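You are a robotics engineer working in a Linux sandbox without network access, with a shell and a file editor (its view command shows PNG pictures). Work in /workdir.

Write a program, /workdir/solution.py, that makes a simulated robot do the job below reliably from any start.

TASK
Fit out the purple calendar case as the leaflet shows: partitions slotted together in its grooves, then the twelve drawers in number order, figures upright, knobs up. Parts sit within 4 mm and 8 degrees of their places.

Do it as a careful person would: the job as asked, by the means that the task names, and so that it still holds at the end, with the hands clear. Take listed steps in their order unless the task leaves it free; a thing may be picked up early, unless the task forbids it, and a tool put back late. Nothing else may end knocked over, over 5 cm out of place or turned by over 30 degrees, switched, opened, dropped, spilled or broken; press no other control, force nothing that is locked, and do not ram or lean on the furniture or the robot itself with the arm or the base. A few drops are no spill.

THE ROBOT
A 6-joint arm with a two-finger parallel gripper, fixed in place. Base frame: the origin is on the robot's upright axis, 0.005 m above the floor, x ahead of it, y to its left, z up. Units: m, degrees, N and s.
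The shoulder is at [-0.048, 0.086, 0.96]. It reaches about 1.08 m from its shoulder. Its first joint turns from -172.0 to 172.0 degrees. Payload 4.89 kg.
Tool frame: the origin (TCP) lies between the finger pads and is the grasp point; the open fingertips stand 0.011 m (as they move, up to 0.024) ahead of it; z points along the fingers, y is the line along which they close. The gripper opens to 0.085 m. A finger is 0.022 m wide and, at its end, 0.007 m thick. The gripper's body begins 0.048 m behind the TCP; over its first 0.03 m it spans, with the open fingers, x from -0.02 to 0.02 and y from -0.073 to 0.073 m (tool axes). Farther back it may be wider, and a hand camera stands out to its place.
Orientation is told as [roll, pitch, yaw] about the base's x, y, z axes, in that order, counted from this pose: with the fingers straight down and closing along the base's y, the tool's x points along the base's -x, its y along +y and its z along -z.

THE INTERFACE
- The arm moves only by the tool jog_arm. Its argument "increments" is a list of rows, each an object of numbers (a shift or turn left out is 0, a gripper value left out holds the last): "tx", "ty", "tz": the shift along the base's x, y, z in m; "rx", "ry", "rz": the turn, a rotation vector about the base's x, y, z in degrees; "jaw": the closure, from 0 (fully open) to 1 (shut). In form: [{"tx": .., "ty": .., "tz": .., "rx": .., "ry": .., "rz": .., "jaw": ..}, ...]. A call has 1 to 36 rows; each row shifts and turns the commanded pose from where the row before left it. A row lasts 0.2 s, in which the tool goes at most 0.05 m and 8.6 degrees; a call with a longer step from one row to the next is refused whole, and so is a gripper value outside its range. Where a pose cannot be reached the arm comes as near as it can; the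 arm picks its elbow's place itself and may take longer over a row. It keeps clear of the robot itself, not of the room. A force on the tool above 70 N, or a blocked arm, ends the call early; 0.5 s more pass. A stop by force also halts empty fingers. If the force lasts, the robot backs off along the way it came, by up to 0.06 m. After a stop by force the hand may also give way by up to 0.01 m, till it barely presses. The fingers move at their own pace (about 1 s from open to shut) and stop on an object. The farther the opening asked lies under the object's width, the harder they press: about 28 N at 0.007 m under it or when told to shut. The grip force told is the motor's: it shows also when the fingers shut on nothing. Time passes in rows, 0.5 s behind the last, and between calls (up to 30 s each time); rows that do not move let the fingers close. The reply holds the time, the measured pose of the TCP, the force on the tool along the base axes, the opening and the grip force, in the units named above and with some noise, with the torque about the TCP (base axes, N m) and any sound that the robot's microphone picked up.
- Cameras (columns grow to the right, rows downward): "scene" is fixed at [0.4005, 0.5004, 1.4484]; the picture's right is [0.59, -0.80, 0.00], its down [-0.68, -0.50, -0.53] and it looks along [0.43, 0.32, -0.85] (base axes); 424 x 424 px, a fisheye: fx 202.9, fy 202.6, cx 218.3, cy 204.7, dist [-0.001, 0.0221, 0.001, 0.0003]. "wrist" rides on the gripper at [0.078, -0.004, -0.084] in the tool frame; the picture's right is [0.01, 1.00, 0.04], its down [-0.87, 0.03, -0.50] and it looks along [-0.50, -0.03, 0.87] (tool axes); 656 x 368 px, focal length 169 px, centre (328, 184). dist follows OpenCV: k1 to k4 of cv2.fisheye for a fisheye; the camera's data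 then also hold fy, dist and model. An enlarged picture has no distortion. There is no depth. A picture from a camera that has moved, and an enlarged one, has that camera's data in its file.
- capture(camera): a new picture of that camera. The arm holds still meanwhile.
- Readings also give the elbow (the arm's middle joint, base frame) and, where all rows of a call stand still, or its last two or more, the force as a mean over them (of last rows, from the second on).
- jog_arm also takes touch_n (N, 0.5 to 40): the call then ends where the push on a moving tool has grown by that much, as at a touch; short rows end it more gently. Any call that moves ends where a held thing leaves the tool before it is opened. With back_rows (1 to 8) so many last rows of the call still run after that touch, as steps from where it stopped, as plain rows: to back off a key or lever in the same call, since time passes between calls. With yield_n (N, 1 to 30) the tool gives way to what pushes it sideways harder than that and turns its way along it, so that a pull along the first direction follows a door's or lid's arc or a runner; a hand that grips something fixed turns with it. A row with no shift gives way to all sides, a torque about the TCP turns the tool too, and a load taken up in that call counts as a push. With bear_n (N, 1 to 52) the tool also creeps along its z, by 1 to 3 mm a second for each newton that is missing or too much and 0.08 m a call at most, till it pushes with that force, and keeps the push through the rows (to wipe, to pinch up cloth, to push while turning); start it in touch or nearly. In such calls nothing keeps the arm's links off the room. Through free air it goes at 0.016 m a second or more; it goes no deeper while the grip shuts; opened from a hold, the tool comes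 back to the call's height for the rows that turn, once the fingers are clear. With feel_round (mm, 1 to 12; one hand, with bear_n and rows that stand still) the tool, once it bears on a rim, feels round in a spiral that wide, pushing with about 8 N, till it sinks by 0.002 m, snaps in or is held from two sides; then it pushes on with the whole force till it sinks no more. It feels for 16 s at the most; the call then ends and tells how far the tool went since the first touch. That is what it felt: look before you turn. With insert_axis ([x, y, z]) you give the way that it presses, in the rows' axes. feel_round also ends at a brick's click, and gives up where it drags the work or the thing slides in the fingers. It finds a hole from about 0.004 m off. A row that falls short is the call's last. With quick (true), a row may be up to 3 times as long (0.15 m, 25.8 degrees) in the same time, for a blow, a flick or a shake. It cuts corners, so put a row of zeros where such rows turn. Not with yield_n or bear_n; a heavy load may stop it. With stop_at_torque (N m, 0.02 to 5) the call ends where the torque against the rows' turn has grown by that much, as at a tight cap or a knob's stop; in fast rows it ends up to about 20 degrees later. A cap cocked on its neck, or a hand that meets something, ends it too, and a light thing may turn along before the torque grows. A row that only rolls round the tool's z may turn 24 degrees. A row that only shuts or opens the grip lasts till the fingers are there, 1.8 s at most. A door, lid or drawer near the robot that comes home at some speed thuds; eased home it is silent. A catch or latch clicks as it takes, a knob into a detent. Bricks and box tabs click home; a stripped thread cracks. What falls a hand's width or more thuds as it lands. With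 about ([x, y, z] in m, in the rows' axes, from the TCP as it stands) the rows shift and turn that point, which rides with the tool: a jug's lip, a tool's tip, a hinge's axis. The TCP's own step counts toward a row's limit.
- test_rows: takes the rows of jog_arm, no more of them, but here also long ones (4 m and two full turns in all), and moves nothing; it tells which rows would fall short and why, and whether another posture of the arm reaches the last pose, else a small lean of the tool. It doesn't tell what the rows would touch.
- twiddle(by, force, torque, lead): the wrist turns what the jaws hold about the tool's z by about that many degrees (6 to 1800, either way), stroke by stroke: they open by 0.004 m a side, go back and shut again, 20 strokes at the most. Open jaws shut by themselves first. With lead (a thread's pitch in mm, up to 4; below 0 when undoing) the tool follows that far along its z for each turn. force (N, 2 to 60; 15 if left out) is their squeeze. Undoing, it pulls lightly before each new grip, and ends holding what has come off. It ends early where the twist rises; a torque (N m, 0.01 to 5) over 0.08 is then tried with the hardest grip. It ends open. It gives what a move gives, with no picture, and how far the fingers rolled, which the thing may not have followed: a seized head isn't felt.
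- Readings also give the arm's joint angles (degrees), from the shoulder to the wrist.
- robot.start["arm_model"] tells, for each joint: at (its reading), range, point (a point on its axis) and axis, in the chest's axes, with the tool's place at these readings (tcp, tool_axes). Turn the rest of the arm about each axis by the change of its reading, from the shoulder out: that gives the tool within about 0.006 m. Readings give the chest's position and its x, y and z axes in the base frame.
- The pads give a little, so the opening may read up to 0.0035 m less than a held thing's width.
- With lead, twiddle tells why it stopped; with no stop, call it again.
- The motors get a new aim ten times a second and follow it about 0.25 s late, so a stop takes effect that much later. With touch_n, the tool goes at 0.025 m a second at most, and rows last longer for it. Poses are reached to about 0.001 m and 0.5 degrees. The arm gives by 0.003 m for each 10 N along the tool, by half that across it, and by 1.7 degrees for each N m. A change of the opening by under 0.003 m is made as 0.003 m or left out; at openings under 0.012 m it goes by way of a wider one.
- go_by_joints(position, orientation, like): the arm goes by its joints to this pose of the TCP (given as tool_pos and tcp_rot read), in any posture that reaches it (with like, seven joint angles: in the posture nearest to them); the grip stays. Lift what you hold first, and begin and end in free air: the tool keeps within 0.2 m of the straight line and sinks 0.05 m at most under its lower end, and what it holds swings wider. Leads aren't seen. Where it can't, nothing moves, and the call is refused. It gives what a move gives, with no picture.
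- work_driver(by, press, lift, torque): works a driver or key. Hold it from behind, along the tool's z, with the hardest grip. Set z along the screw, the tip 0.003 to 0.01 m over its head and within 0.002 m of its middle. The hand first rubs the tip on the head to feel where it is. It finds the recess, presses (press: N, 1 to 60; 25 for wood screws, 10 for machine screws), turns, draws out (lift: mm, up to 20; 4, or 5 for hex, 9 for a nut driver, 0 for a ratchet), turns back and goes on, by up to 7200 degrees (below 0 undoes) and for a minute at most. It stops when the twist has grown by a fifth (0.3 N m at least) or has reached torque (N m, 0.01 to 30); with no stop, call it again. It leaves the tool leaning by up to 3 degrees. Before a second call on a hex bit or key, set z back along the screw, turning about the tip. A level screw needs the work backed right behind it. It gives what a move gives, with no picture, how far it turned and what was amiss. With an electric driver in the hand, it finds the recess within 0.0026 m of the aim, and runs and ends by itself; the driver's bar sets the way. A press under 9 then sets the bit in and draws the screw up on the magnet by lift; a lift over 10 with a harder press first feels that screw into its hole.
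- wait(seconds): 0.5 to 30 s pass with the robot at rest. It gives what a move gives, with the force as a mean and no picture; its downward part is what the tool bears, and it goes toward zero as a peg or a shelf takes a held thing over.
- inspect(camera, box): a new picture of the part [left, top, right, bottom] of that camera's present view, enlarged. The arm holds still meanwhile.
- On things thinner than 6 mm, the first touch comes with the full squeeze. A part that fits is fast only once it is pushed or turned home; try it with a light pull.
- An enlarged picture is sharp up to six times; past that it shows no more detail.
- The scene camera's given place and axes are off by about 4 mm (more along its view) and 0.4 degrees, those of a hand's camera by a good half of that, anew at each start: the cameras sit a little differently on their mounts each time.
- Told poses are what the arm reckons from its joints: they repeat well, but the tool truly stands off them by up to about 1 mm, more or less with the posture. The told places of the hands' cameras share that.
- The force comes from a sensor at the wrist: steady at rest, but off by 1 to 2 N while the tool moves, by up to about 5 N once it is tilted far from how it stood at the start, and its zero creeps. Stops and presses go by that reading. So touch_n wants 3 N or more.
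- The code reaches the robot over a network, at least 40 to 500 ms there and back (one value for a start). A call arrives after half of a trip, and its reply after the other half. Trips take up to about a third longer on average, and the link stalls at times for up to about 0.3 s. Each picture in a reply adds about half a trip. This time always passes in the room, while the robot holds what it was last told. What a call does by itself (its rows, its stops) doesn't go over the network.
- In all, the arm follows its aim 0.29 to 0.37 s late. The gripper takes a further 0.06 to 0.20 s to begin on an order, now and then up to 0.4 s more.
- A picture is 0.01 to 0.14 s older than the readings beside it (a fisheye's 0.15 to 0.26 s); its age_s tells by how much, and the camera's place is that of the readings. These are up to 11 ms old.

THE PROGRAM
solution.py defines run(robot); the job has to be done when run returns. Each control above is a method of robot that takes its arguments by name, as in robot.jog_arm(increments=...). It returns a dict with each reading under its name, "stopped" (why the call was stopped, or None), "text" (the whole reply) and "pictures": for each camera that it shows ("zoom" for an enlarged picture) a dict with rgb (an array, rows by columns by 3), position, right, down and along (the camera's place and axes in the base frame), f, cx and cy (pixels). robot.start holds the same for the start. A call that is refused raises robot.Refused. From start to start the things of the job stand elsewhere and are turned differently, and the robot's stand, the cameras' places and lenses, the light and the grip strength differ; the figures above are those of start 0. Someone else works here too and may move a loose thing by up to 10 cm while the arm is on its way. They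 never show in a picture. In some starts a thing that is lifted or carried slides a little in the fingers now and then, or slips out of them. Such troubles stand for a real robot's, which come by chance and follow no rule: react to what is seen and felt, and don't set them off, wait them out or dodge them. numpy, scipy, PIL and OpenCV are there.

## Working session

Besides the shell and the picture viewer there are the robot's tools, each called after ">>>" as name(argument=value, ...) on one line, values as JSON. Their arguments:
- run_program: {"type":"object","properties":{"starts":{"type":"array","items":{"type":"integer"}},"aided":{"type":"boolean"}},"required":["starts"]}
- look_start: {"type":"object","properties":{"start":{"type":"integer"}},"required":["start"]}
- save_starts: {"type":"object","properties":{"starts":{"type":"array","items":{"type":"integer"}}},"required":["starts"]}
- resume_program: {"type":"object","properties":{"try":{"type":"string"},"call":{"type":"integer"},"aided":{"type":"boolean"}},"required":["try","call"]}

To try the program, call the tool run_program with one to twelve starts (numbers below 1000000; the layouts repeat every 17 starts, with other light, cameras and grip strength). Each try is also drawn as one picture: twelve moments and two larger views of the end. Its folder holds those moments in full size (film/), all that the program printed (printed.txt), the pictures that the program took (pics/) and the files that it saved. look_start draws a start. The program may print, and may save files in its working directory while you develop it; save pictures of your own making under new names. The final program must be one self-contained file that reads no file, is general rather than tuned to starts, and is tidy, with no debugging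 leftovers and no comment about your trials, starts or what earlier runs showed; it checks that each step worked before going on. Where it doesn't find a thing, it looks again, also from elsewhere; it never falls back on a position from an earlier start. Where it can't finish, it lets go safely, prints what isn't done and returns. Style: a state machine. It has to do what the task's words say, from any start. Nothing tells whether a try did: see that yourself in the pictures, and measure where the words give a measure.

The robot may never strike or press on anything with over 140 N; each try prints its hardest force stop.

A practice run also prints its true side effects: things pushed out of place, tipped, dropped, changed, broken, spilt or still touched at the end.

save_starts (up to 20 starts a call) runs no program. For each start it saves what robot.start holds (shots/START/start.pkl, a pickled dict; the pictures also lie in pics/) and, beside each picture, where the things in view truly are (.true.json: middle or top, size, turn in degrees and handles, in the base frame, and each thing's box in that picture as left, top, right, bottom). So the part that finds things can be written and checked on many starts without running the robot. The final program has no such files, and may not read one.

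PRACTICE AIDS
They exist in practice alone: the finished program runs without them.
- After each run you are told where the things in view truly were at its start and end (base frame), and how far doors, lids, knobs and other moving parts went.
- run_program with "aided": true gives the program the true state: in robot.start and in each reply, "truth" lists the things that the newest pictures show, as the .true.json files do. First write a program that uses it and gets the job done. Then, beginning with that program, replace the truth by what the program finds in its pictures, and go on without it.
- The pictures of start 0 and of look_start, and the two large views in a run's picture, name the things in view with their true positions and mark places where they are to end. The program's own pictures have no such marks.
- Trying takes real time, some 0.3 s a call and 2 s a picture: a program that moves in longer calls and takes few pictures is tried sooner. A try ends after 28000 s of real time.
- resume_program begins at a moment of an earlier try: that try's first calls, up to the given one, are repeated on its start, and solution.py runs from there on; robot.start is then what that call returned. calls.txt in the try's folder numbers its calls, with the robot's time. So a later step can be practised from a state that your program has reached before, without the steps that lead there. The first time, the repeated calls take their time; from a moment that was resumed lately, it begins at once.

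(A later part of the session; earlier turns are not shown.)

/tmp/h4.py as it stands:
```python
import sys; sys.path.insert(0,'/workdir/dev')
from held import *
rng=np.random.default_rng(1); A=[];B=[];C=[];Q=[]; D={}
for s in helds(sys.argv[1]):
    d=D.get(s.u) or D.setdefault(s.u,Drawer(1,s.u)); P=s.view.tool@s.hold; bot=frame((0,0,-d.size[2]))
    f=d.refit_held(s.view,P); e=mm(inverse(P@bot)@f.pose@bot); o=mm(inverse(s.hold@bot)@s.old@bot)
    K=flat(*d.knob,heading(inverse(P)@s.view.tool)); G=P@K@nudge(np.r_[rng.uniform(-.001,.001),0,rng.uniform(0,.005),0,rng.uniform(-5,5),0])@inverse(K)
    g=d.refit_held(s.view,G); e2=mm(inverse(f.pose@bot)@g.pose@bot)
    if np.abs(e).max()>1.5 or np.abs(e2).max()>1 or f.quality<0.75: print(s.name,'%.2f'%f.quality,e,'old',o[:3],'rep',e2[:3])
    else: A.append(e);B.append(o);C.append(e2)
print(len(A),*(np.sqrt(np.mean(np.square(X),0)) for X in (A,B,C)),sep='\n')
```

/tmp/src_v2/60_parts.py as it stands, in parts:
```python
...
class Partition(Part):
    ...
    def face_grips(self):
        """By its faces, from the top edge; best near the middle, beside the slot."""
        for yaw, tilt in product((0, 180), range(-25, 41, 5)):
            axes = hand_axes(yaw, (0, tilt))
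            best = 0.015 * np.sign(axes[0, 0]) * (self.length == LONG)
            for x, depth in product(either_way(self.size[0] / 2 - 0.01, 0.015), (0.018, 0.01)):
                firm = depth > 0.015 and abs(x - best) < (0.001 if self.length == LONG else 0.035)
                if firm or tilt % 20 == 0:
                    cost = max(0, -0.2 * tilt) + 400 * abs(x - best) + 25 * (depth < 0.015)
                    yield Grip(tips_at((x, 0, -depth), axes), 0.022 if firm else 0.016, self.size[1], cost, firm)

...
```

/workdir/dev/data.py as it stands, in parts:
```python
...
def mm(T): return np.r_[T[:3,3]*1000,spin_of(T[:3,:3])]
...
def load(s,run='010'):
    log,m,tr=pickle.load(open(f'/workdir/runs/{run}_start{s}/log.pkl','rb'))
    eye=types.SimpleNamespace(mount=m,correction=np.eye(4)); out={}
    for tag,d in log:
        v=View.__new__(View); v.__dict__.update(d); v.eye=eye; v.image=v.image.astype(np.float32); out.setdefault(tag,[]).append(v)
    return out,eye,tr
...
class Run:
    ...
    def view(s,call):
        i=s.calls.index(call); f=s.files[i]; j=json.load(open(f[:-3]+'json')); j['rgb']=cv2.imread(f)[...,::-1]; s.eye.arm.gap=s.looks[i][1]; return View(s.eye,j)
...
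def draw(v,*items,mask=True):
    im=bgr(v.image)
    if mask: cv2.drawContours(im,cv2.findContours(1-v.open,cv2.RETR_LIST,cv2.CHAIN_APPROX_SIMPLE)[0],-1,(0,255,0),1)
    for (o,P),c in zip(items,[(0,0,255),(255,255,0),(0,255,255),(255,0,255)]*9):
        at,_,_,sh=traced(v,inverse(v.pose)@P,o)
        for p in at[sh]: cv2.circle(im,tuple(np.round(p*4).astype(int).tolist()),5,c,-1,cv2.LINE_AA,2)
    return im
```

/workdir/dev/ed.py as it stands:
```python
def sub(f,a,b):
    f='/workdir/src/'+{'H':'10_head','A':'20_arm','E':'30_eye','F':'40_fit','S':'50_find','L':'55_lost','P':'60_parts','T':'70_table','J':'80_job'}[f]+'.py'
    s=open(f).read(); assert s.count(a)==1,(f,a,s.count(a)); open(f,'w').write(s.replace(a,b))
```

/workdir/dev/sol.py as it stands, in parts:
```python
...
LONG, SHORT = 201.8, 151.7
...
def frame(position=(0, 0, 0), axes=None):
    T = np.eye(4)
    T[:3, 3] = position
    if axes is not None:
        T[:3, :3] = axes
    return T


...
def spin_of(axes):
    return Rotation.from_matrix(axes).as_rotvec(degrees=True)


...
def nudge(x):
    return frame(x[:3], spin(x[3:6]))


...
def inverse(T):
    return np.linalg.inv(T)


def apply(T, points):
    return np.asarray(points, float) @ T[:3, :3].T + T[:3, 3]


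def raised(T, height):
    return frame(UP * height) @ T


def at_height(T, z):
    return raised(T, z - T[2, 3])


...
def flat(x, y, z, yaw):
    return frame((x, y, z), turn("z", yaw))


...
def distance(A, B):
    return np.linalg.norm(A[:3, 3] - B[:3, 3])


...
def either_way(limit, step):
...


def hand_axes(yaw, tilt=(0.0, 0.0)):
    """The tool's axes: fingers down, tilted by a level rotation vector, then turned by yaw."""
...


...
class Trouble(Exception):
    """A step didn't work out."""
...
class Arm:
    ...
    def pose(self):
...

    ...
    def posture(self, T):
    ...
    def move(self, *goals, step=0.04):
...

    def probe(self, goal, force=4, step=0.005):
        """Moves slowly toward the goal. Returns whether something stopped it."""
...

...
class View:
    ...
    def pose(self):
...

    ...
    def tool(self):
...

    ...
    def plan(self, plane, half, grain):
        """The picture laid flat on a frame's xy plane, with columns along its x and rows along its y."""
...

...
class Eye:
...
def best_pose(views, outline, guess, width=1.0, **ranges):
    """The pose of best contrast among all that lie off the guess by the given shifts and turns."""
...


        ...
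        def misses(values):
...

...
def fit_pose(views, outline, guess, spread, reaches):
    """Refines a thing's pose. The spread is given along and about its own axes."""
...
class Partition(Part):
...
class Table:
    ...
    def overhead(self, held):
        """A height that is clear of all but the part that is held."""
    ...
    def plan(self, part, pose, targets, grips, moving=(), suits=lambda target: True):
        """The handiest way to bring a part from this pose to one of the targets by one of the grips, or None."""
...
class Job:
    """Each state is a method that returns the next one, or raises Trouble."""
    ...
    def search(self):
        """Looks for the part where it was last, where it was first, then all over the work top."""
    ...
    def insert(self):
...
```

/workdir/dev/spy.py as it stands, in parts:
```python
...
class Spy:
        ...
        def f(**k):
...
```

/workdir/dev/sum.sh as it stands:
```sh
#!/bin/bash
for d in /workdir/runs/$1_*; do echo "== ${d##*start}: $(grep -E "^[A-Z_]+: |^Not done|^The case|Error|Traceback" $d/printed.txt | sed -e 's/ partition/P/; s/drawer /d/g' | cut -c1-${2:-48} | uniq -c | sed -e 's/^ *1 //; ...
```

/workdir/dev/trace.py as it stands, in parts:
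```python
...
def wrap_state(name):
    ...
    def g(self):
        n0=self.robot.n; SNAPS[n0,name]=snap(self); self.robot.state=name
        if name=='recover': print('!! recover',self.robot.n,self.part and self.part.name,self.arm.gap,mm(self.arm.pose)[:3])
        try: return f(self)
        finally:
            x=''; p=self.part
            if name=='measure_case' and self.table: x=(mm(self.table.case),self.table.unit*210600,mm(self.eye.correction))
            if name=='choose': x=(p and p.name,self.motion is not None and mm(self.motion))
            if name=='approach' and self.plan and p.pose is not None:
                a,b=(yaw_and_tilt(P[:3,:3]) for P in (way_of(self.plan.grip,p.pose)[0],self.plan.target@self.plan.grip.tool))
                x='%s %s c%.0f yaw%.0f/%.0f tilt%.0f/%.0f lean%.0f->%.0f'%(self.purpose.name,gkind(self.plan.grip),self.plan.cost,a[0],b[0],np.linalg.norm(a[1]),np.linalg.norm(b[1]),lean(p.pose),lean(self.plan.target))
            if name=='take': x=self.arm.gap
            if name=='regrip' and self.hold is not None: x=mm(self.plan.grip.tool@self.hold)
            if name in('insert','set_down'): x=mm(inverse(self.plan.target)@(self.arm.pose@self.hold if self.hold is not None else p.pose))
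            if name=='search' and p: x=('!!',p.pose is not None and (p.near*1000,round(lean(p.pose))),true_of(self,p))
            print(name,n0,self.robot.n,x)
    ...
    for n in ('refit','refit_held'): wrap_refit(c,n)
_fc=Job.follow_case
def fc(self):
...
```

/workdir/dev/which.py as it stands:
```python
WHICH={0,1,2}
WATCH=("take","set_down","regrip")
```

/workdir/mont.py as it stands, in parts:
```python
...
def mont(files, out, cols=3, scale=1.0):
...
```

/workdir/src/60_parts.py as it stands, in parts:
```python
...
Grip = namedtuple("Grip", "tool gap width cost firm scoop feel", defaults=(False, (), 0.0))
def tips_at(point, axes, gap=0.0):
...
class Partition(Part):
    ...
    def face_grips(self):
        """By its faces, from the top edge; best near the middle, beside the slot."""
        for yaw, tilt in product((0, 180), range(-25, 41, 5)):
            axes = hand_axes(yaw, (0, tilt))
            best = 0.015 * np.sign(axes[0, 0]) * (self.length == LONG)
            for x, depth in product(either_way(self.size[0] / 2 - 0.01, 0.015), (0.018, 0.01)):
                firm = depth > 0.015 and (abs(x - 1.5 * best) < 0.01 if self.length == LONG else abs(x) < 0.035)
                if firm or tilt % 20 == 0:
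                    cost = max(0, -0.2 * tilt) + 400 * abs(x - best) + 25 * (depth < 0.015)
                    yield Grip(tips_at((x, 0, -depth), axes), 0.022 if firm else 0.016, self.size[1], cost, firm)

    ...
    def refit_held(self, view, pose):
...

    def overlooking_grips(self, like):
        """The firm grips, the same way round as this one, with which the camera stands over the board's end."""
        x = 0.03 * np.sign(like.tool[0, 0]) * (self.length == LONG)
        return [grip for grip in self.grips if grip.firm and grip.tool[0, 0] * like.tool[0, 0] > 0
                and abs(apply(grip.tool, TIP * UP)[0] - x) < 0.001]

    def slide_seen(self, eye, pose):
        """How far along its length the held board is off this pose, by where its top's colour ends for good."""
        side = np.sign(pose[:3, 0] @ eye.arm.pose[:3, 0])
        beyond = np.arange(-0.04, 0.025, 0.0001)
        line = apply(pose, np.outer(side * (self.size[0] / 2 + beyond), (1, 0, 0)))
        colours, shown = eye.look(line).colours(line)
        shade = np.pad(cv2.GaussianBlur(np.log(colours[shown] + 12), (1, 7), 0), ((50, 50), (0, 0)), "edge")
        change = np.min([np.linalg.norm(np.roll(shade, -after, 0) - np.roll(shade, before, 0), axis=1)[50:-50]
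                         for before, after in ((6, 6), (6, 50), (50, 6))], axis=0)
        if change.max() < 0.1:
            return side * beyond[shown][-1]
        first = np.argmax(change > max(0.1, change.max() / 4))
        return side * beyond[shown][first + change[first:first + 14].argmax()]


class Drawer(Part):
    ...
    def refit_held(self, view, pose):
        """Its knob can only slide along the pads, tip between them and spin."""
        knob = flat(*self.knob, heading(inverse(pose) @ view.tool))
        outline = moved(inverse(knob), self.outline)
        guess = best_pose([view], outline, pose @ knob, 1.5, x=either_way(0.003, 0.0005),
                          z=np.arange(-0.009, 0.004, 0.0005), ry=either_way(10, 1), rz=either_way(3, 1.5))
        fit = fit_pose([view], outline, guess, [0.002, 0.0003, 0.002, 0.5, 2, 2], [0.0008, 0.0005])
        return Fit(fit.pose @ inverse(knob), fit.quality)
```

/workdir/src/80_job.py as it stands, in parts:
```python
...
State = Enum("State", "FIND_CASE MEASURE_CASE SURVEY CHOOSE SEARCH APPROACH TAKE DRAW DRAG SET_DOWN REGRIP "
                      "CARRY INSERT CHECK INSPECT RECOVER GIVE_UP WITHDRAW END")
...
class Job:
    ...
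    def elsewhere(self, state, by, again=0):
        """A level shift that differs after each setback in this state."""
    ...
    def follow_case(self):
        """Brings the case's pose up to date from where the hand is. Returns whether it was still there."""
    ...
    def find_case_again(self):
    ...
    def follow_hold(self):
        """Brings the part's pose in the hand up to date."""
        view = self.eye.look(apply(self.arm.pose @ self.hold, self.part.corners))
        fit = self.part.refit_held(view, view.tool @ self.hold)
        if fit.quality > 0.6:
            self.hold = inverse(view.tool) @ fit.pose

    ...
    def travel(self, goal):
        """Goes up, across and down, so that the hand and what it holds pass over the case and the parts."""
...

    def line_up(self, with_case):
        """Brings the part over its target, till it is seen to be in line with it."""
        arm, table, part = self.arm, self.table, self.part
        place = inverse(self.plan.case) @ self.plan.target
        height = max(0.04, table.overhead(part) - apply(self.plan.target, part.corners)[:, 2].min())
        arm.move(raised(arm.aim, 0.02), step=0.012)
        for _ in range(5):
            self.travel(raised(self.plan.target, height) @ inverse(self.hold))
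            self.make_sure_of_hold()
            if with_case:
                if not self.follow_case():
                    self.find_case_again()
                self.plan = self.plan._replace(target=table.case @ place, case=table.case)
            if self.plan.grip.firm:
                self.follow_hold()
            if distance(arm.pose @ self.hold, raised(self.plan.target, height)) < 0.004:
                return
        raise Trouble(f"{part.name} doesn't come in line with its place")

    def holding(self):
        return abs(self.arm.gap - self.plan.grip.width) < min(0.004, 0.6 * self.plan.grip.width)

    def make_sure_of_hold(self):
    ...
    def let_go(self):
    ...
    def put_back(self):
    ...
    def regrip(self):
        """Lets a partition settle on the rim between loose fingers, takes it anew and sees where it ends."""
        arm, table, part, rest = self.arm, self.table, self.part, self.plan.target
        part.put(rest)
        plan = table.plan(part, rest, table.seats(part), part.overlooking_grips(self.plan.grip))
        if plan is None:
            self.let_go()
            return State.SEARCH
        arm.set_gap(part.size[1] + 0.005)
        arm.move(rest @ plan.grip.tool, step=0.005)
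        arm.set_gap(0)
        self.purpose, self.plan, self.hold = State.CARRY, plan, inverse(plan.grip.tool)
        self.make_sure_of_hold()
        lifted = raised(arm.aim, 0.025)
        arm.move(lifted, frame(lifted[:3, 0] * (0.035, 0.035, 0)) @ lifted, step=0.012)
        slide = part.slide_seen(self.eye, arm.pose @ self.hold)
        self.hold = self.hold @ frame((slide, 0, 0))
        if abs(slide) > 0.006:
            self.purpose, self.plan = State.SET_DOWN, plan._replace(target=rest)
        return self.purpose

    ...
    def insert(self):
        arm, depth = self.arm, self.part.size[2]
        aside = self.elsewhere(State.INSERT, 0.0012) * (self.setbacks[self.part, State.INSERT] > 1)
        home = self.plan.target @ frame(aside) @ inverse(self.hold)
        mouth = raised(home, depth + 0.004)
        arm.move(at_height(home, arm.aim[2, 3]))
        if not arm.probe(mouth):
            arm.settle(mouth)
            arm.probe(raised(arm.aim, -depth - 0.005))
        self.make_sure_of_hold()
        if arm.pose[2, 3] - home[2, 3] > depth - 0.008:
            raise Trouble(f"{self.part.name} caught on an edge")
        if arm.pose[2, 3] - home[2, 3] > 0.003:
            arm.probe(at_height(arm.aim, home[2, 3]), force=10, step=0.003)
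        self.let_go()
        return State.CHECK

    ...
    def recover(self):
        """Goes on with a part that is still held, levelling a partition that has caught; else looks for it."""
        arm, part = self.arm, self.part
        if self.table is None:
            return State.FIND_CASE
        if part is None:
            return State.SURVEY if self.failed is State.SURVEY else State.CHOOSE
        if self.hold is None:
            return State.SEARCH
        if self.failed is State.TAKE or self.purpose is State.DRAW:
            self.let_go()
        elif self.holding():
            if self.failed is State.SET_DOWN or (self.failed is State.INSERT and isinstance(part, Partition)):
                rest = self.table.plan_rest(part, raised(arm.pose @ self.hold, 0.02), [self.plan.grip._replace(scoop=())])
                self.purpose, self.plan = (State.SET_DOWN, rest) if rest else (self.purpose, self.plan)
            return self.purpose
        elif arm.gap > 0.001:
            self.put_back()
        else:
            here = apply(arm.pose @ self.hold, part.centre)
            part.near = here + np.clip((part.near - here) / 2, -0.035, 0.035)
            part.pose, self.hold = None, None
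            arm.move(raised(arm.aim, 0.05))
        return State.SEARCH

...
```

View /tmp/m.png

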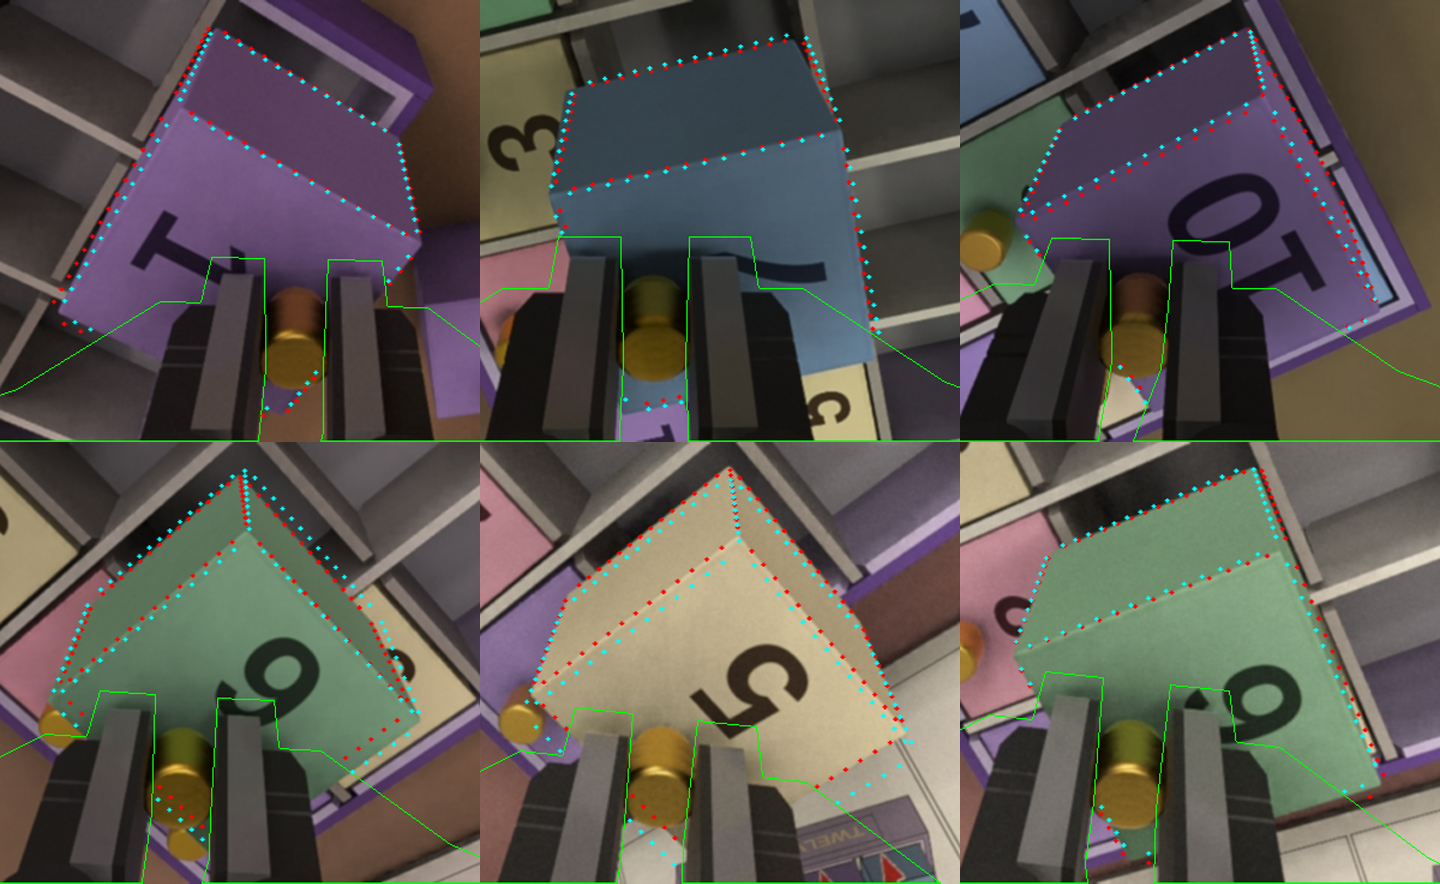

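```bash
cd /workdir && f(){ sed -e 's/array//g; s/  */ /g; s/stopped in row [0-9]*: the force on the tool changed by as much a//' | grep -v -E "^recover|^choose|^carry|note_part" | cut -c1-150; }; awk '/^survey/{p=1} /drawer 1/{p=0} p' runs/017_start225/printed.txt | f | tail -n +22 | head -75
```

```text
 refit 1.0 [ 0.32 -0.03 -0.05 -0. 0. -0.04]
approach 89 92 CARRY firm c2 yaw88/6 tilt0/0 lean0->0
take 92 97 0.003
 case True [ 0.24 0.26 -0.01]
 refit_held 0.96 [ 0. 0.04 0. -0. 0. 0.17]
insert 101 107 [ 0.44 0.34 -0.41 0. 0. -0.28]
 case True [-0.06 -0.16 -0.06]
 [call 112  [0.0, -0.1, 0.3] [0.0, -0.05, 0.0] 0.0 ]
 press -0.3 [0.0, -0.1, 0.3]
 [call 115  [0.2, 0.1, 0.0] [-0.02, -0.03, 0.0] 0.0 ]
 press -0.6 [0.2, 0.1, 0.0]
check 107 115 
 refit 0.99 [ 0.21 -0.26 -0.01 -0. 0. 0.02]
approach 115 118 CARRY firm c5 yaw88/-84 tilt0/0 lean0->0
take 118 122 0.003
 case True [-0.29 0.01 -0.01]
 refit_held 0.94 [ 0. -0.15 0. -0. 0. 0.12]
insert 126 133 [-0.07 -0.08 -0.47 0. 0. 0.15]
 case True [-0.12 0.17 0.04]
 [call 138  [0.1, 0.1, 0.7] [-0.02, 0.01, -0.01] 0.0 ]
 press -0.5 [0.1, 0.1, 0.7]
 [call 141  [0.3, 0.1, 1.0] [-0.02, 0.05, 0.01] 0.0 ]
 press -0.5 [0.3, 0.1, 1.0]
check 133 141 
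 refit 1.0 [ 0.21 -0. 0.01 -0. 0. 0.01]
approach 141 144 CARRY firm c5 yaw88/-84 tilt0/0 lean0->0
take 144 149 0.003
 [call 151 stopped in row 1: the held thing left the tool; the commande [0.1, 0.1, -0.5] [-0.03, 0.01, -0.02] 0.0 ]
CARRY: stopped in row 1: the held thing left the tool; the commanded pose is now the measured one
!! recover 151 a short partition 0.0 [669.4 361.8 819.7]
 case True [ 0.04 0.06 -0.01]
search 152 165 ('!!', (([669.55, 361.73, 772.4 ]), 0), [([0.669, 0.362, 0.773], 87.0, 0, [0.752, 0.793])])
 refit 1.0 [-0.05 -0.15 -0.01 -0. 0. -0.03]
approach 165 168 CARRY firm c5 yaw88/-84 tilt0/0 lean0->0
take 168 172 0.003
 case True [-0.53 -0.25 0. ]
 refit_held 1.0 [ 0. -0.06 0. -0. 0. 0.15]
insert 176 182 [ 0.06 -0.12 -0.54 0. 0. 0.34]
 case True [-0.19 0.25 0.12]
 [call 187  [-0.2, 0.0, 0.6] [-0.02, -0.04, 0.0] 0.0 ]
 press -0.5 [-0.2, 0.0, 0.6]
 [call 190  [0.0, 0.3, 0.5] [-0.05, 0.0, 0.0] 0.0 ]
 press -0.4 [0.0, 0.3, 0.5]
check 182 190 
 refit 0.98 [ 0.18 -0.39 -0.01 -0. 0. -0.01]
approach 190 193 CARRY firm c4 yaw88/-84 tilt0/0 lean0->0
take 193 198 0.003
 case True [-0.16 -0.04 -0. ]
 refit_held 1.0 [-0. 0.18 -0. 0. -0. 0.09]
 [call 204  [0.6, -0.1, -0.1] [0.03, -0.01, 0.02] 0.003 ]
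insert 202 204 [ 0.7 -1.96 47.33 0. -0.2 0.46]
INSERT: a short partition caught on an edge
!! recover 204 a short partition 0.003 [699.6 140.2 844.9]
 case True [ 0.56 -0.22 -0.13]
 refit_held 0.97 [-0. -0.1 -0. 0. -0. -0.09]
 [call 210 stopped in row 15: the force on the tool changed by as much [-0.6, 0.3, 1.2] [-0.05, -0.09, 0.0] 0.003 ]
set_down 204 210 [-0.28 -0.04 8.16 0.2 0.1 -0.19]
regrip 210 215 [-1.3 0. 0. 0. 0. 0. ]
 case True [-0.19 -0.18 -0.02]
 refit_held 0.97 [-0. -0.04 0. -0. 0. 0.11]
 [call 226  [-0.2, -0.2, -1.3] [0.03, -0.03, -0.01] 0.003 ]
insert 219 226 [ 0.05 0.72 38.29 -0.2 0.1 0.43]
INSERT: a short partition caught on an edge
!! recover 226 a short partition 0.003 [702.2 140. 836.1]
 case True [-0.07 0.26 0.23]
 refit_held 0.94 [-0. -0.03 0. -0. 0. -0.03]
set_down 226 232 [-0.74 0.04 0.11 0.2 -0.1 -0.23]
regrip 232 237 [1. 0. 0. 0. 0. 0.]
 case True [-0.14 0.34 0.01]
 refit_held 1.0 [ 0. -0.09 0. -0. 0. 0.08]
 [call 248  [-0.3, 0.1, -0.9] [-0.03, -0.04, 0.0] 0.003 ]
insert 241 248 [-0.52 -1.12 36.89 -0.1 0. -0.24]
INSERT: a short partition caught on an edge
!! recover 248 a short partition 0.003 [700.4 141.9 834.7]
 case True [ 1.08 0.13 -0.06]
```

```bash
cd /workdir && f(){ sed -e 's/array//g; s/  */ /g' | grep -E "^(insert|set_down|regrip| case)" | cut -c1-150; }; awk '/^set_down 248/{p=1} /drawer 1/{p=0} p' runs/017_start225/printed.txt | f; for s in 222 231; do grep -B2 -A14 "^INSERT" runs/017_start$s/printed.txt | f; done;  grep -B14 -A12 "^CHECK" runs/017_start221/printed.txt | sed -e 's/array//g; s/  */ /g' | grep -v call | cut -c1-120; cat > /tmp/s.py <<'EOF'
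import sys; sys.path.insert(0,'/workdir/dev')
from data import *
R=Run('017_start225'); S=R.st['snaps']; p=Partition(SHORT,0,R.u); ims=[]
for c,k in ((215,'carry'),(237,'carry'),(219,'insert'),(241,'insert')):
    v=R.view(c); ims.append(draw(v,(p.outline,v.tool@S[c,k]['hold']))[:,200:460])
mont(ims,'/tmp/m.png',4,1.4)
for c in (220,221,222,223,224,225,226): print(c,mm(R.st['calls'][c][0])[:3],[l for l in R.st['calls'][c][2].split('\n') if l.startswith(('tool_pos','contact'))])
EOF
python3 /tmp/s.py
```

```text
set_down 248 254 [ 0.24 -0.17 0.02 0.3 -0.1 -0.18]
regrip 254 259 [-1.6 0. 0. 0. 0. 0. ]
 case True [-0.05 -0.06 -0.01]
insert 263 270 [ 0.93 0.13 37.38 0. -0.2 0.24]
 case True [-0. 1.31 0.34]
set_down 270 276 [ 0.18 0.28 -0.08 0.3 0.2 -0.51]
regrip 276 281 [0.1 0. 0. 0. 0. 0. ]
 case True [-0.37 0.03 -0.01]
insert 285 294 [-1.53 0.47 0.49 0. 0. 0.03]
 case True [-0.52 -0.09 -0.06]
insert 245 248 [-0. -0.57 36.12 -0.2 -0.2 0.13]
 case True [ 0.15 -0.19 0.02]
set_down 248 254 [-0.43 0.28 -0.46 0. 0.2 -0.23]
regrip 254 259 [-0.3 0. 0. 0. 0. 0. ]
 case True [-0.01 -0.09 0.03]
insert 263 268 [-0.79 0.19 2.32 0. 0. -0.1 ]
 case True [ 0.07 0.02 -0.04]
insert 52 58 [ 0.38 0.16 37.02 -0.1 -0.1 -0.09]
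 case True [ 0.14 -0.13 -0.03]
set_down 58 64 [-0.22 0.17 0.02 -0. 0.1 0.25]
regrip 64 69 [-0.4 0. 0. 0. 0. 0. ]
 case True [-0.04 -0.1 0.01]
insert 73 78 [-0.05 0.07 0.4 0. 0. 0.12]
 case True [-0.15 0.11 0.02]
carry 48 52 
insert 52 62 [-0.01 0.17 16.36 0. 0. -0.31]
 case True [-0.17 0.05 0.01]
 press 42.1 [0.1, 0.9, 0.6]
 press 5.4 [-0.4, 0.5, 1.1]
 press 41.4 [-1.2, -0.2, 2.8]
 press 5.3 [-0.3, 0.5, 1.4]
check 62 74 
CHECK: a long partition doesn't sit home
!! recover 74 a long partition 0.0 [613.9 328.5 813.9]
recover 74 74 
 case True [ 0.09 -0.12 0. ]
 note_part [(0.82, [691.0, 362.0, 784.0])]
search 74 87 ('!!', (([691.16, 362.45, 784.09]), 13), [([0.691, 0.362, 0.784], 23.0, 13, [0.739, 0.83])])
choose 87 87 ('a long partition', False)
 refit 0.81 [-0.07 0.1 -0.02 0. 0.01 -0. ]
approach 87 90 SET_DOWN firm c2 yaw23/-7 tilt8/5 lean13->0
take 90 97 0.0032
 case True [-0.03 0.34 0.02]
 refit_held 0.96 [-0. -0.26 -0. -0. 0. -0.05]
220 [701.24 139.77 865.47] ['tool_pos: [0.7007, 0.1398, 0.8648]', 'contact_force: [0.0, -0.2, -0.4]']
221 [701.45 139.98 865.47] ['tool_pos: [0.7009, 0.1398, 0.8438]', 'contact_force: [0.0, -0.1, -0.2]']
222 [701.45 139.98 843.58] ['tool_pos: [0.7007, 0.1398, 0.8425]', 'contact_force: [-0.2, 0.2, -0.3]']
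223 [701.84 140.11 843.43] ['tool_pos: [0.7023, 0.1403, 0.8436]', 'contact_force: [0.0, 0.2, -0.9]']
224 [702.36 140.24 844.19] ['tool_pos: [0.701, 0.1397, 0.8435]', 'contact_force: [0.3, 0.2, -0.5]']
225 [701.77 140.02 844.18] ['tool_pos: [0.702, 0.1401, 0.8432]', 'contact_force: [-0.2, 0.2, -0.7]']
226 [702.08 140.22 844.23] ['tool_pos: [0.7022, 0.14, 0.8361]', 'contact_force: [-0.2, -0.2, -1.3]']
```

View /tmp/m.png

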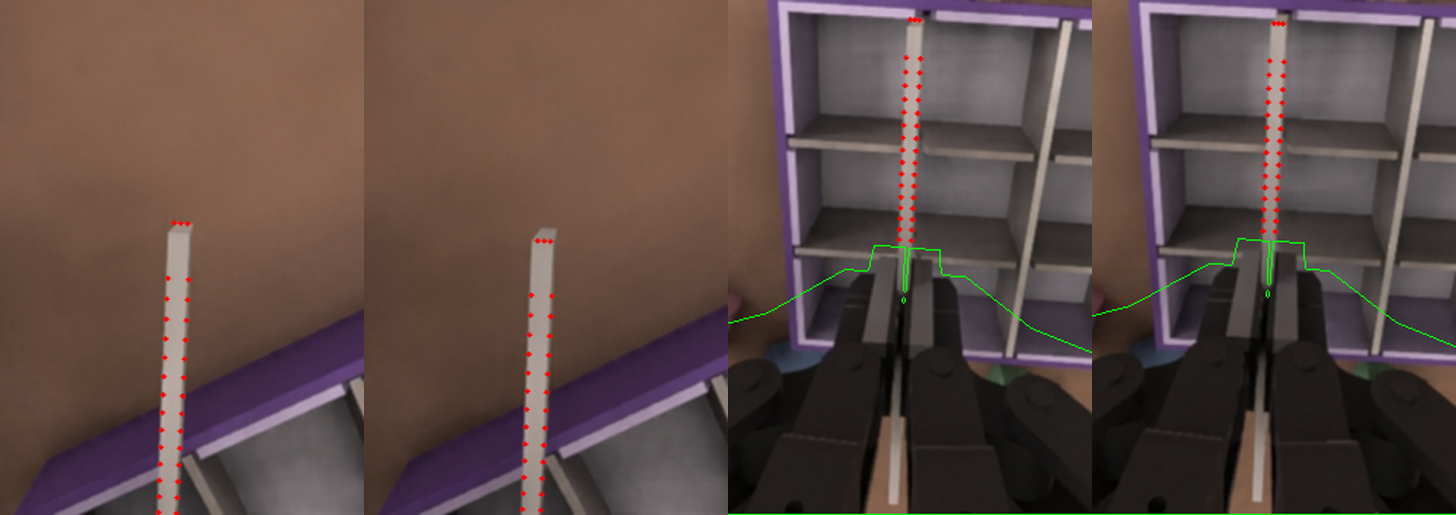

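```bash
cd /workdir && cat > /tmp/s2.py <<'EOF'
import sys,re; sys.path.insert(0,'/workdir/dev')
from data import *
def val(t,k): return np.array(eval(re.search(k+r': (\[.*?\])',t).group(1)))
for d in sorted(glob.glob('/workdir/runs/017_*')):
    R=Run(os.path.basename(d)); S=R.st['snaps']; K=list(S); C=R.st['calls']; out=[]
    for a,b in zip(K,K[1:]):
        if a[1]=='insert' and S[a]['i']<5:
            P=S[a]['plan'][1]; cs=[c for c in range(a[0]+1,b[0]+1) if 'touch_n' in C[c][1]][1:]
            if cs: m0,f0=val(C[cs[0]-1][2],'moment'),val(C[cs[0]-1][2],'contact_force')
            out.append(' '.join('%.0f:%.2f/%.0f'%(1000*(val(C[c][2],'tool_pos')[2]-(P@inverse(S[a]['hold']))[2,3]),(val(C[c][2],'moment')-m0)@P[:3,1],(val(C[c][2],'contact_force')-f0)[2]) for c in cs))
    print(d[-3:],' | '.join(out))
EOF
python3 /tmp/s2.py
```

```text
220 -1:0.03/-0 | -0:-0.12/1 | -1:-0.15/-0 | -0:0.09/1 | -1:0.04/1
221 17:0.15/0 16:0.05/2 | -0:-0.20/2 | -0:-0.11/1 | -1:-0.02/1 | -0:-0.10/1 | -0:-0.24/3
222 -1:0.14/1 | -1:-0.08/-0 | 3:-0.03/-0 3:-0.36/8 | -1:0.15/2 | 36:0.07/-1 | 2:-0.03/0
224 -1:0.07/0 | -1:-0.04/0 | -1:0.10/1 | -1:-0.09/0 | 2:-0.06/1
225 -0:-0.05/0 | -0:0.01/0 | -0:-0.04/0 | -1:0.00/0 |  | 38:0.06/-1 | 37:0.01/-0 | 37:0.00/-0 | 0:0.08/1
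226 -0:-0.06/1 | -0:-0.05/1 | -0:-0.01/1 | -0:0.09/0 | -1:-0.12/2
228 -1:0.02/0 | -1:-0.05/1 | -0:-0.18/3 | -0:-0.05/1 | -0:-0.06/1
229 -0:0.00/-0 | -0:-0.08/0 | -0:0.18/1 | -1:0.01/-0 | -1:-0.10/2
231 37:0.02/-0 | 0:-0.10/1 | -0:0.13/0 | -1:0.04/2 | 6:0.05/0 6:0.17/2 | -0:-0.13/1
232 -1:0.07/1 | -1:0.04/1 | -1:-0.26/2 | -1:-0.04/1 | -1:0.09/2
```

```bash
cd /workdir && grep -B4 -A6 "^TAKE" runs/017_start231/printed.txt | sed -e 's/array//g; s/  */ /g' | cut -c1-150; cat > /tmp/e7.py <<'EOF'
import sys; sys.path.insert(0,'/workdir/dev')
from ed import sub
sub('P','''(abs(x - 1.5 * best) < 0.01 if self.length == LONG else abs(x) < 0.035)''','''abs(x - best) < (0.001 if self.length == LONG else 0.035)''')
a=open('/workdir/src/60_parts.py').read()
i=a.index('    def overlooking_grips'); j=a.index('    def slide_seen')
a=a[:i]+'''    def overlooking_grip(self, like, eye):
        """A firm grip, the same way round as this one, with which the board ends just past the camera."""
        side = np.sign(like.tool[0, 0])
        x = side * (self.size[0] / 2 - eye.mount[0, 3] - 0.004)
        return Grip(tips_at((x, 0, -0.018), hand_axes(90 + 90 * side)), 0.022, self.size[1], 0, True)

'''+a[j:]
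open('/workdir/src/60_parts.py','w').write(a)
sub('P','''        guess = best_pose([view], outline, pose @ knob, 1.5, x=either_way(0.003, 0.0005),
                          z=np.arange(-0.009, 0.004, 0.0005), ry=either_way(10, 1), rz=either_way(3, 1.5))
        fit = fit_pose([view], outline, guess, [0.002, 0.0003, 0.002, 0.5, 2, 2], [0.0008, 0.0005])
''','''        guesses = [best_pose([view], outline, pose @ knob, 1.5, x=either_way(0.003, 0.0005), z=[z],
                             ry=either_way(10, 1), rz=either_way(3, 1.5)) for z in np.arange(0, -0.01, -0.0015)]
        fit = max((fit_pose([view], outline, guess, [0.002, 0.0003, 0.001, 0.5, 2, 2], [0.0008, 0.0005])
                   for guess in [pose @ knob, *guesses]), key=lambda f: f.quality - 15 * distance(f.pose, pose @ knob))
''')
sub('J','''        fit = self.part.refit_held(view, view.tool @ self.hold)''','''        fit = self.part.refit_held(view, view.tool @ inverse(self.plan.grip.tool))''')
a=open('/workdir/src/80_job.py').read()
i=a.index('    def line_up'); j=a.index('    def holding')
a=a[:i]+'''    def line_up(self, with_case):
        """Brings the part over its target and looks at both, the hand askew so that their edges aren't mixed up."""
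        arm, table, part = self.arm, self.table, self.part
        place = inverse(self.plan.case) @ self.plan.target
        height = max(0.04, table.overhead(part) - apply(self.plan.target, part.corners)[:, 2].min())
        arm.move(raised(arm.aim, 0.02), step=0.012)
        for _ in range(5):
            before = self.plan.target
            tool = raised(before, height) @ inverse(self.hold)
            self.travel(tool @ flat(0, 0, 0, np.copysign(20, -arm.posture(tool).last) * self.plan.grip.firm))
            self.make_sure_of_hold()
            if with_case:
                if not self.follow_case():
                    self.find_case_again()
                self.plan = self.plan._replace(target=table.case @ place, case=table.case)
            if self.plan.grip.firm:
                self.follow_hold()
            if distance(arm.pose, raised(self.plan.target, height) @ inverse(self.hold)) < 0.004:
                return
        raise Trouble(f"{part.name} doesn't come in line with its place")

'''+a[j:]
a=a.replace('''            before = self.plan.target
            tool = raised(before, height) @ inverse(self.hold)''','''            tool = raised(self.plan.target, height) @ inverse(self.hold)''')
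open('/workdir/src/80_job.py','w').write(a)
sub('J','''        self.make_sure_of_hold()
        self.table.misses.pop()
''','''        self.plan = self.plan._replace(grip=grip._replace(tool=inverse(self.hold)))
        self.make_sure_of_hold()
        self.table.misses.pop()
''')
sub('J','''part.overlooking_grips(self.plan.grip))''','''[part.overlooking_grip(self.plan.grip, self.eye)])''')
sub('J','''abs(slide) > 0.006''','''abs(slide) > 0.004''')
sub('J','''self.elsewhere(State.INSERT, 0.0012)''','''self.elsewhere(State.INSERT, 0.0008)''')
sub('J','''        self.make_sure_of_hold()
        if arm.pose[2, 3] - home[2, 3] > depth - 0.008:
            raise Trouble(f"{self.part.name} caught on an edge")
        if arm.pose[2, 3] - home[2, 3] > 0.003:
            arm.probe(at_height(arm.aim, home[2, 3]), force=10, step=0.003)
        self.let_go()''','''        for force in (6, 10):
            if self.holding() and 0.003 < arm.pose[2, 3] - home[2, 3] < depth - 0.002:
                arm.probe(at_height(arm.aim, home[2, 3]), force, step=0.003)
        self.make_sure_of_hold()
        if arm.pose[2, 3] - home[2, 3] > depth - 0.01:
            raise Trouble(f"{self.part.name} caught on an edge")
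        self.let_go()''')
sub('J','''        elif self.holding():
            if self.failed is State.SET_DOWN''','''        elif self.holding() and self.failed is State.INSERT and isinstance(part, Drawer):
            if self.setbacks[part, State.INSERT] % 2:
                return State.CARRY
            self.table.misses.append(self.plan.target @ self.plan.grip.tool)
            self.put_back()
        elif self.holding():
            if self.failed is State.SET_DOWN''')
sub('J','''            if self.failed is State.SET_DOWN or (self.failed is State.INSERT and isinstance(part, Partition)):''','''            if self.failed in (State.SET_DOWN, State.INSERT):''')
EOF
python3 /tmp/e7.py && python3 build.py; (python3 /tmp/h4.py '017_*22[0-5]' > /tmp/a.txt 2>&1 & python3 /tmp/h4.py '017_*2[23][6-9]' >/tmp/b.txt 2>&1; python3 /tmp/h4.py '017_*23?' >>/tmp/b.txt; wait); cat /tmp/a.txt /tmp/b.txt; python3 - <<'EOF'
import pickle,glob
print([ (pickle.load(open(f,'rb'))['mount'][:3,3]*1000).round().tolist() for f in glob.glob('/workdir/runs/017*/state.pkl')])
EOF
```

```text
choose 307 307 ('drawer 6', False)
 refit 0.93 [-0.52 -0.02 -0.06 -0. 0. 0.32]
approach 307 310 CARRY firm c0 yaw-13/13 tilt0/0 lean0->0
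take 310 317 0.0
TAKE: drawer 6 isn't between the fingers
!! recover 317 drawer 6 0.0 [832.2 181.2 817.3]
recover 317 319 
 case True [ 0.09 0.04 -0.01]
 note_part [(1.04, [796.0, 148.0, 770.0])]
search 319 332 ('!!', (([796.25, 148.14, 770.15]), 0), [([0.796, 0.148, 0.777], 93.0, 0, [0.749, 0.805])])
choose 332 332 ('drawer 6', False)
220:1 0.83 [-0.51 -0.03  0.49 -0.21 -0.08 -0.76] old [-0.87 -0.45  1.68] rep [-1.07 -1.18  3.6 ]
220:3 0.81 [ 0.42 -0.07 -1.85  0.12  0.44 -0.33] old [-0.37  0.79  0.43] rep [-0.77  0.83  2.25]
220:8 0.91 [-0.2   0.14 -0.21  0.06  0.33  0.11] old [-0.01 -0.02  0.23] rep [ 0.54 -0.61  1.52]
220:12 0.90 [-0.19  0.05 -0.08  0.06 -0.02 -0.33] old [-0.68 -0.24  0.93] rep [-0.49 -0.29  1.01]
222:2 0.85 [ 0.1   0.39  0.26  0.29 -0.2   0.91] old [0.5  0.74 1.39] rep [0.42 0.36 1.13]
222:7 0.71 [-1.15  0.89 -0.49  0.56  1.52 -0.67] old [-1.27  2.4  -0.86] rep [-0.04  0.05 -0.11]
224:6 0.88 [-0.46 -0.58 -5.03 -0.75  0.65  0.41] old [-0.5  -0.61 -4.94] rep [ 0.24  0.17 -1.5 ]
225:6 0.95 [-1.06  2.08  0.1   2.97  2.3  -0.09] old [-0.86  2.06  0.43] rep [ 0.06 -0.01  0.13]
225:9 0.94 [-0.94 -0.56 -2.76 -0.08 -0.14 -0.06] old [-0.11  0.51  0.13] rep [0.5  0.45 2.11]
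51
[0.27 0.24 0.3  0.21 0.2  0.39]
[0.32 0.35 0.59 0.41 0.29 0.38]
[0.1  0.09 0.33 0.15 0.23 0.07]
229:1 0.88 [-0.08 -1.49 -0.37  0.06 -0.61  0.86] old [ 0.06 -2.94 -0.5 ] rep [0.12 0.25 1.02]
229:3 0.87 [-0.12 -0.54  0.39  0.46 -0.36 -0.27] old [-0.04 -0.89  0.17] rep [0.19 0.61 1.24]
229:5 0.97 [ 0.34 -0.34 -6.14 -0.41 -0.29 -0.04] old [ 0.18 -0.34 -6.61] rep [ 0.03 -0.02  0.16]
229:9 0.93 [ 2.17  1.42  0.34  2.96 -3.62 -0.17] old [ 2.12  0.98 -0.19] rep [0.03 0.05 0.08]
229:10 0.82 [ 0.05 -0.95  0.32 -1.93  0.28 -0.06] old [ 1.47 -0.42  1.26] rep [0.1  0.48 0.04]
29
[0.25 0.23 0.39 0.27 0.16 0.4 ]
[0.22 0.21 0.45 0.4  0.22 0.44]
[0.07 0.06 0.25 0.11 0.17 0.05]
24
[0.21 0.23 0.24 0.29 0.18 0.35]
[0.47 0.39 0.57 1.15 0.34 0.45]
[0.09 0.11 0.29 0.1  0.18 0.07]
[[79.0, 1.0, -84.0], [79.0, 4.0, -84.0], [82.0, -5.0, -85.0], [77.0, -2.0, -83.0], [75.0, 6.0, -85.0], [78.0, -5.0, -82.0], [75.0, -5.0, -81.0], [78.0, 3.0, -85.0], [78.0, -2.0, -85.0], [80.0, 2.0, -81.0]]
```

```bash
cd /workdir && cat > /tmp/e8.py <<'EOF'
import sys; sys.path.insert(0,'/workdir/dev')
from ed import sub
sub('J','''        self.hold = nudge(np.r_[error[:3, 3], spin_of(error[:3, :3])] * (1, 0, 1, 0, 1, 0)) @ inverse(grip.tool)
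        self.plan = self.plan._replace(grip=grip._replace(tool=inverse(self.hold)))
        self.make_sure_of_hold()
''','''        self.note_grip(grip.tool @ nudge(-np.r_[error[:3, 3], spin_of(error[:3, :3])] * (1, 0, 1, 0, 1, 0)))
''')
sub('J','''        self.purpose, self.plan, self.hold = State.CARRY, plan, inverse(plan.grip.tool)
        self.make_sure_of_hold()
''','''        self.purpose, self.plan = State.CARRY, plan
        self.note_grip(plan.grip.tool)
''')
sub('J','''        self.hold = self.hold @ frame((slide, 0, 0))
''','''        self.note_grip(frame((-slide, 0, 0)) @ plan.grip.tool)
''')
sub('J','''State.SET_DOWN, plan._replace(target=rest)''','''State.SET_DOWN, self.plan._replace(target=rest)''')
sub('J','''    def let_go(self):''','''    def note_grip(self, tool):
        """Takes in where on the part the fingers have shut."""
        self.hold = inverse(tool)
        self.plan = self.plan._replace(grip=self.plan.grip._replace(tool=tool))
        self.make_sure_of_hold()

    def let_go(self):''')
EOF
python3 /tmp/e8.py; python3 - <<'EOF'
s=open('/workdir/dev/trace.py').read()
s=s.replace("            if name=='regrip' and self.hold is not None: x=mm(self.plan.grip.tool@self.hold)\n","")
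s=s.replace("_fc=Job.follow_case","_ss=Partition.slide_seen\ndef ss(self,*a):\n    r=_ss(self,*a); print('    slide',round(r*1000,1)); return r\nPartition.slide_seen=ss\n_fc=Job.follow_case")
open('/workdir/dev/trace.py','w').write(s)
EOF
echo 'WHICH={0,1,2,4}' > dev/which.py; python3 build.py dev/spy.py dev/trace.py dev/which.py dev/drop.py
```

```text
(no output)
```

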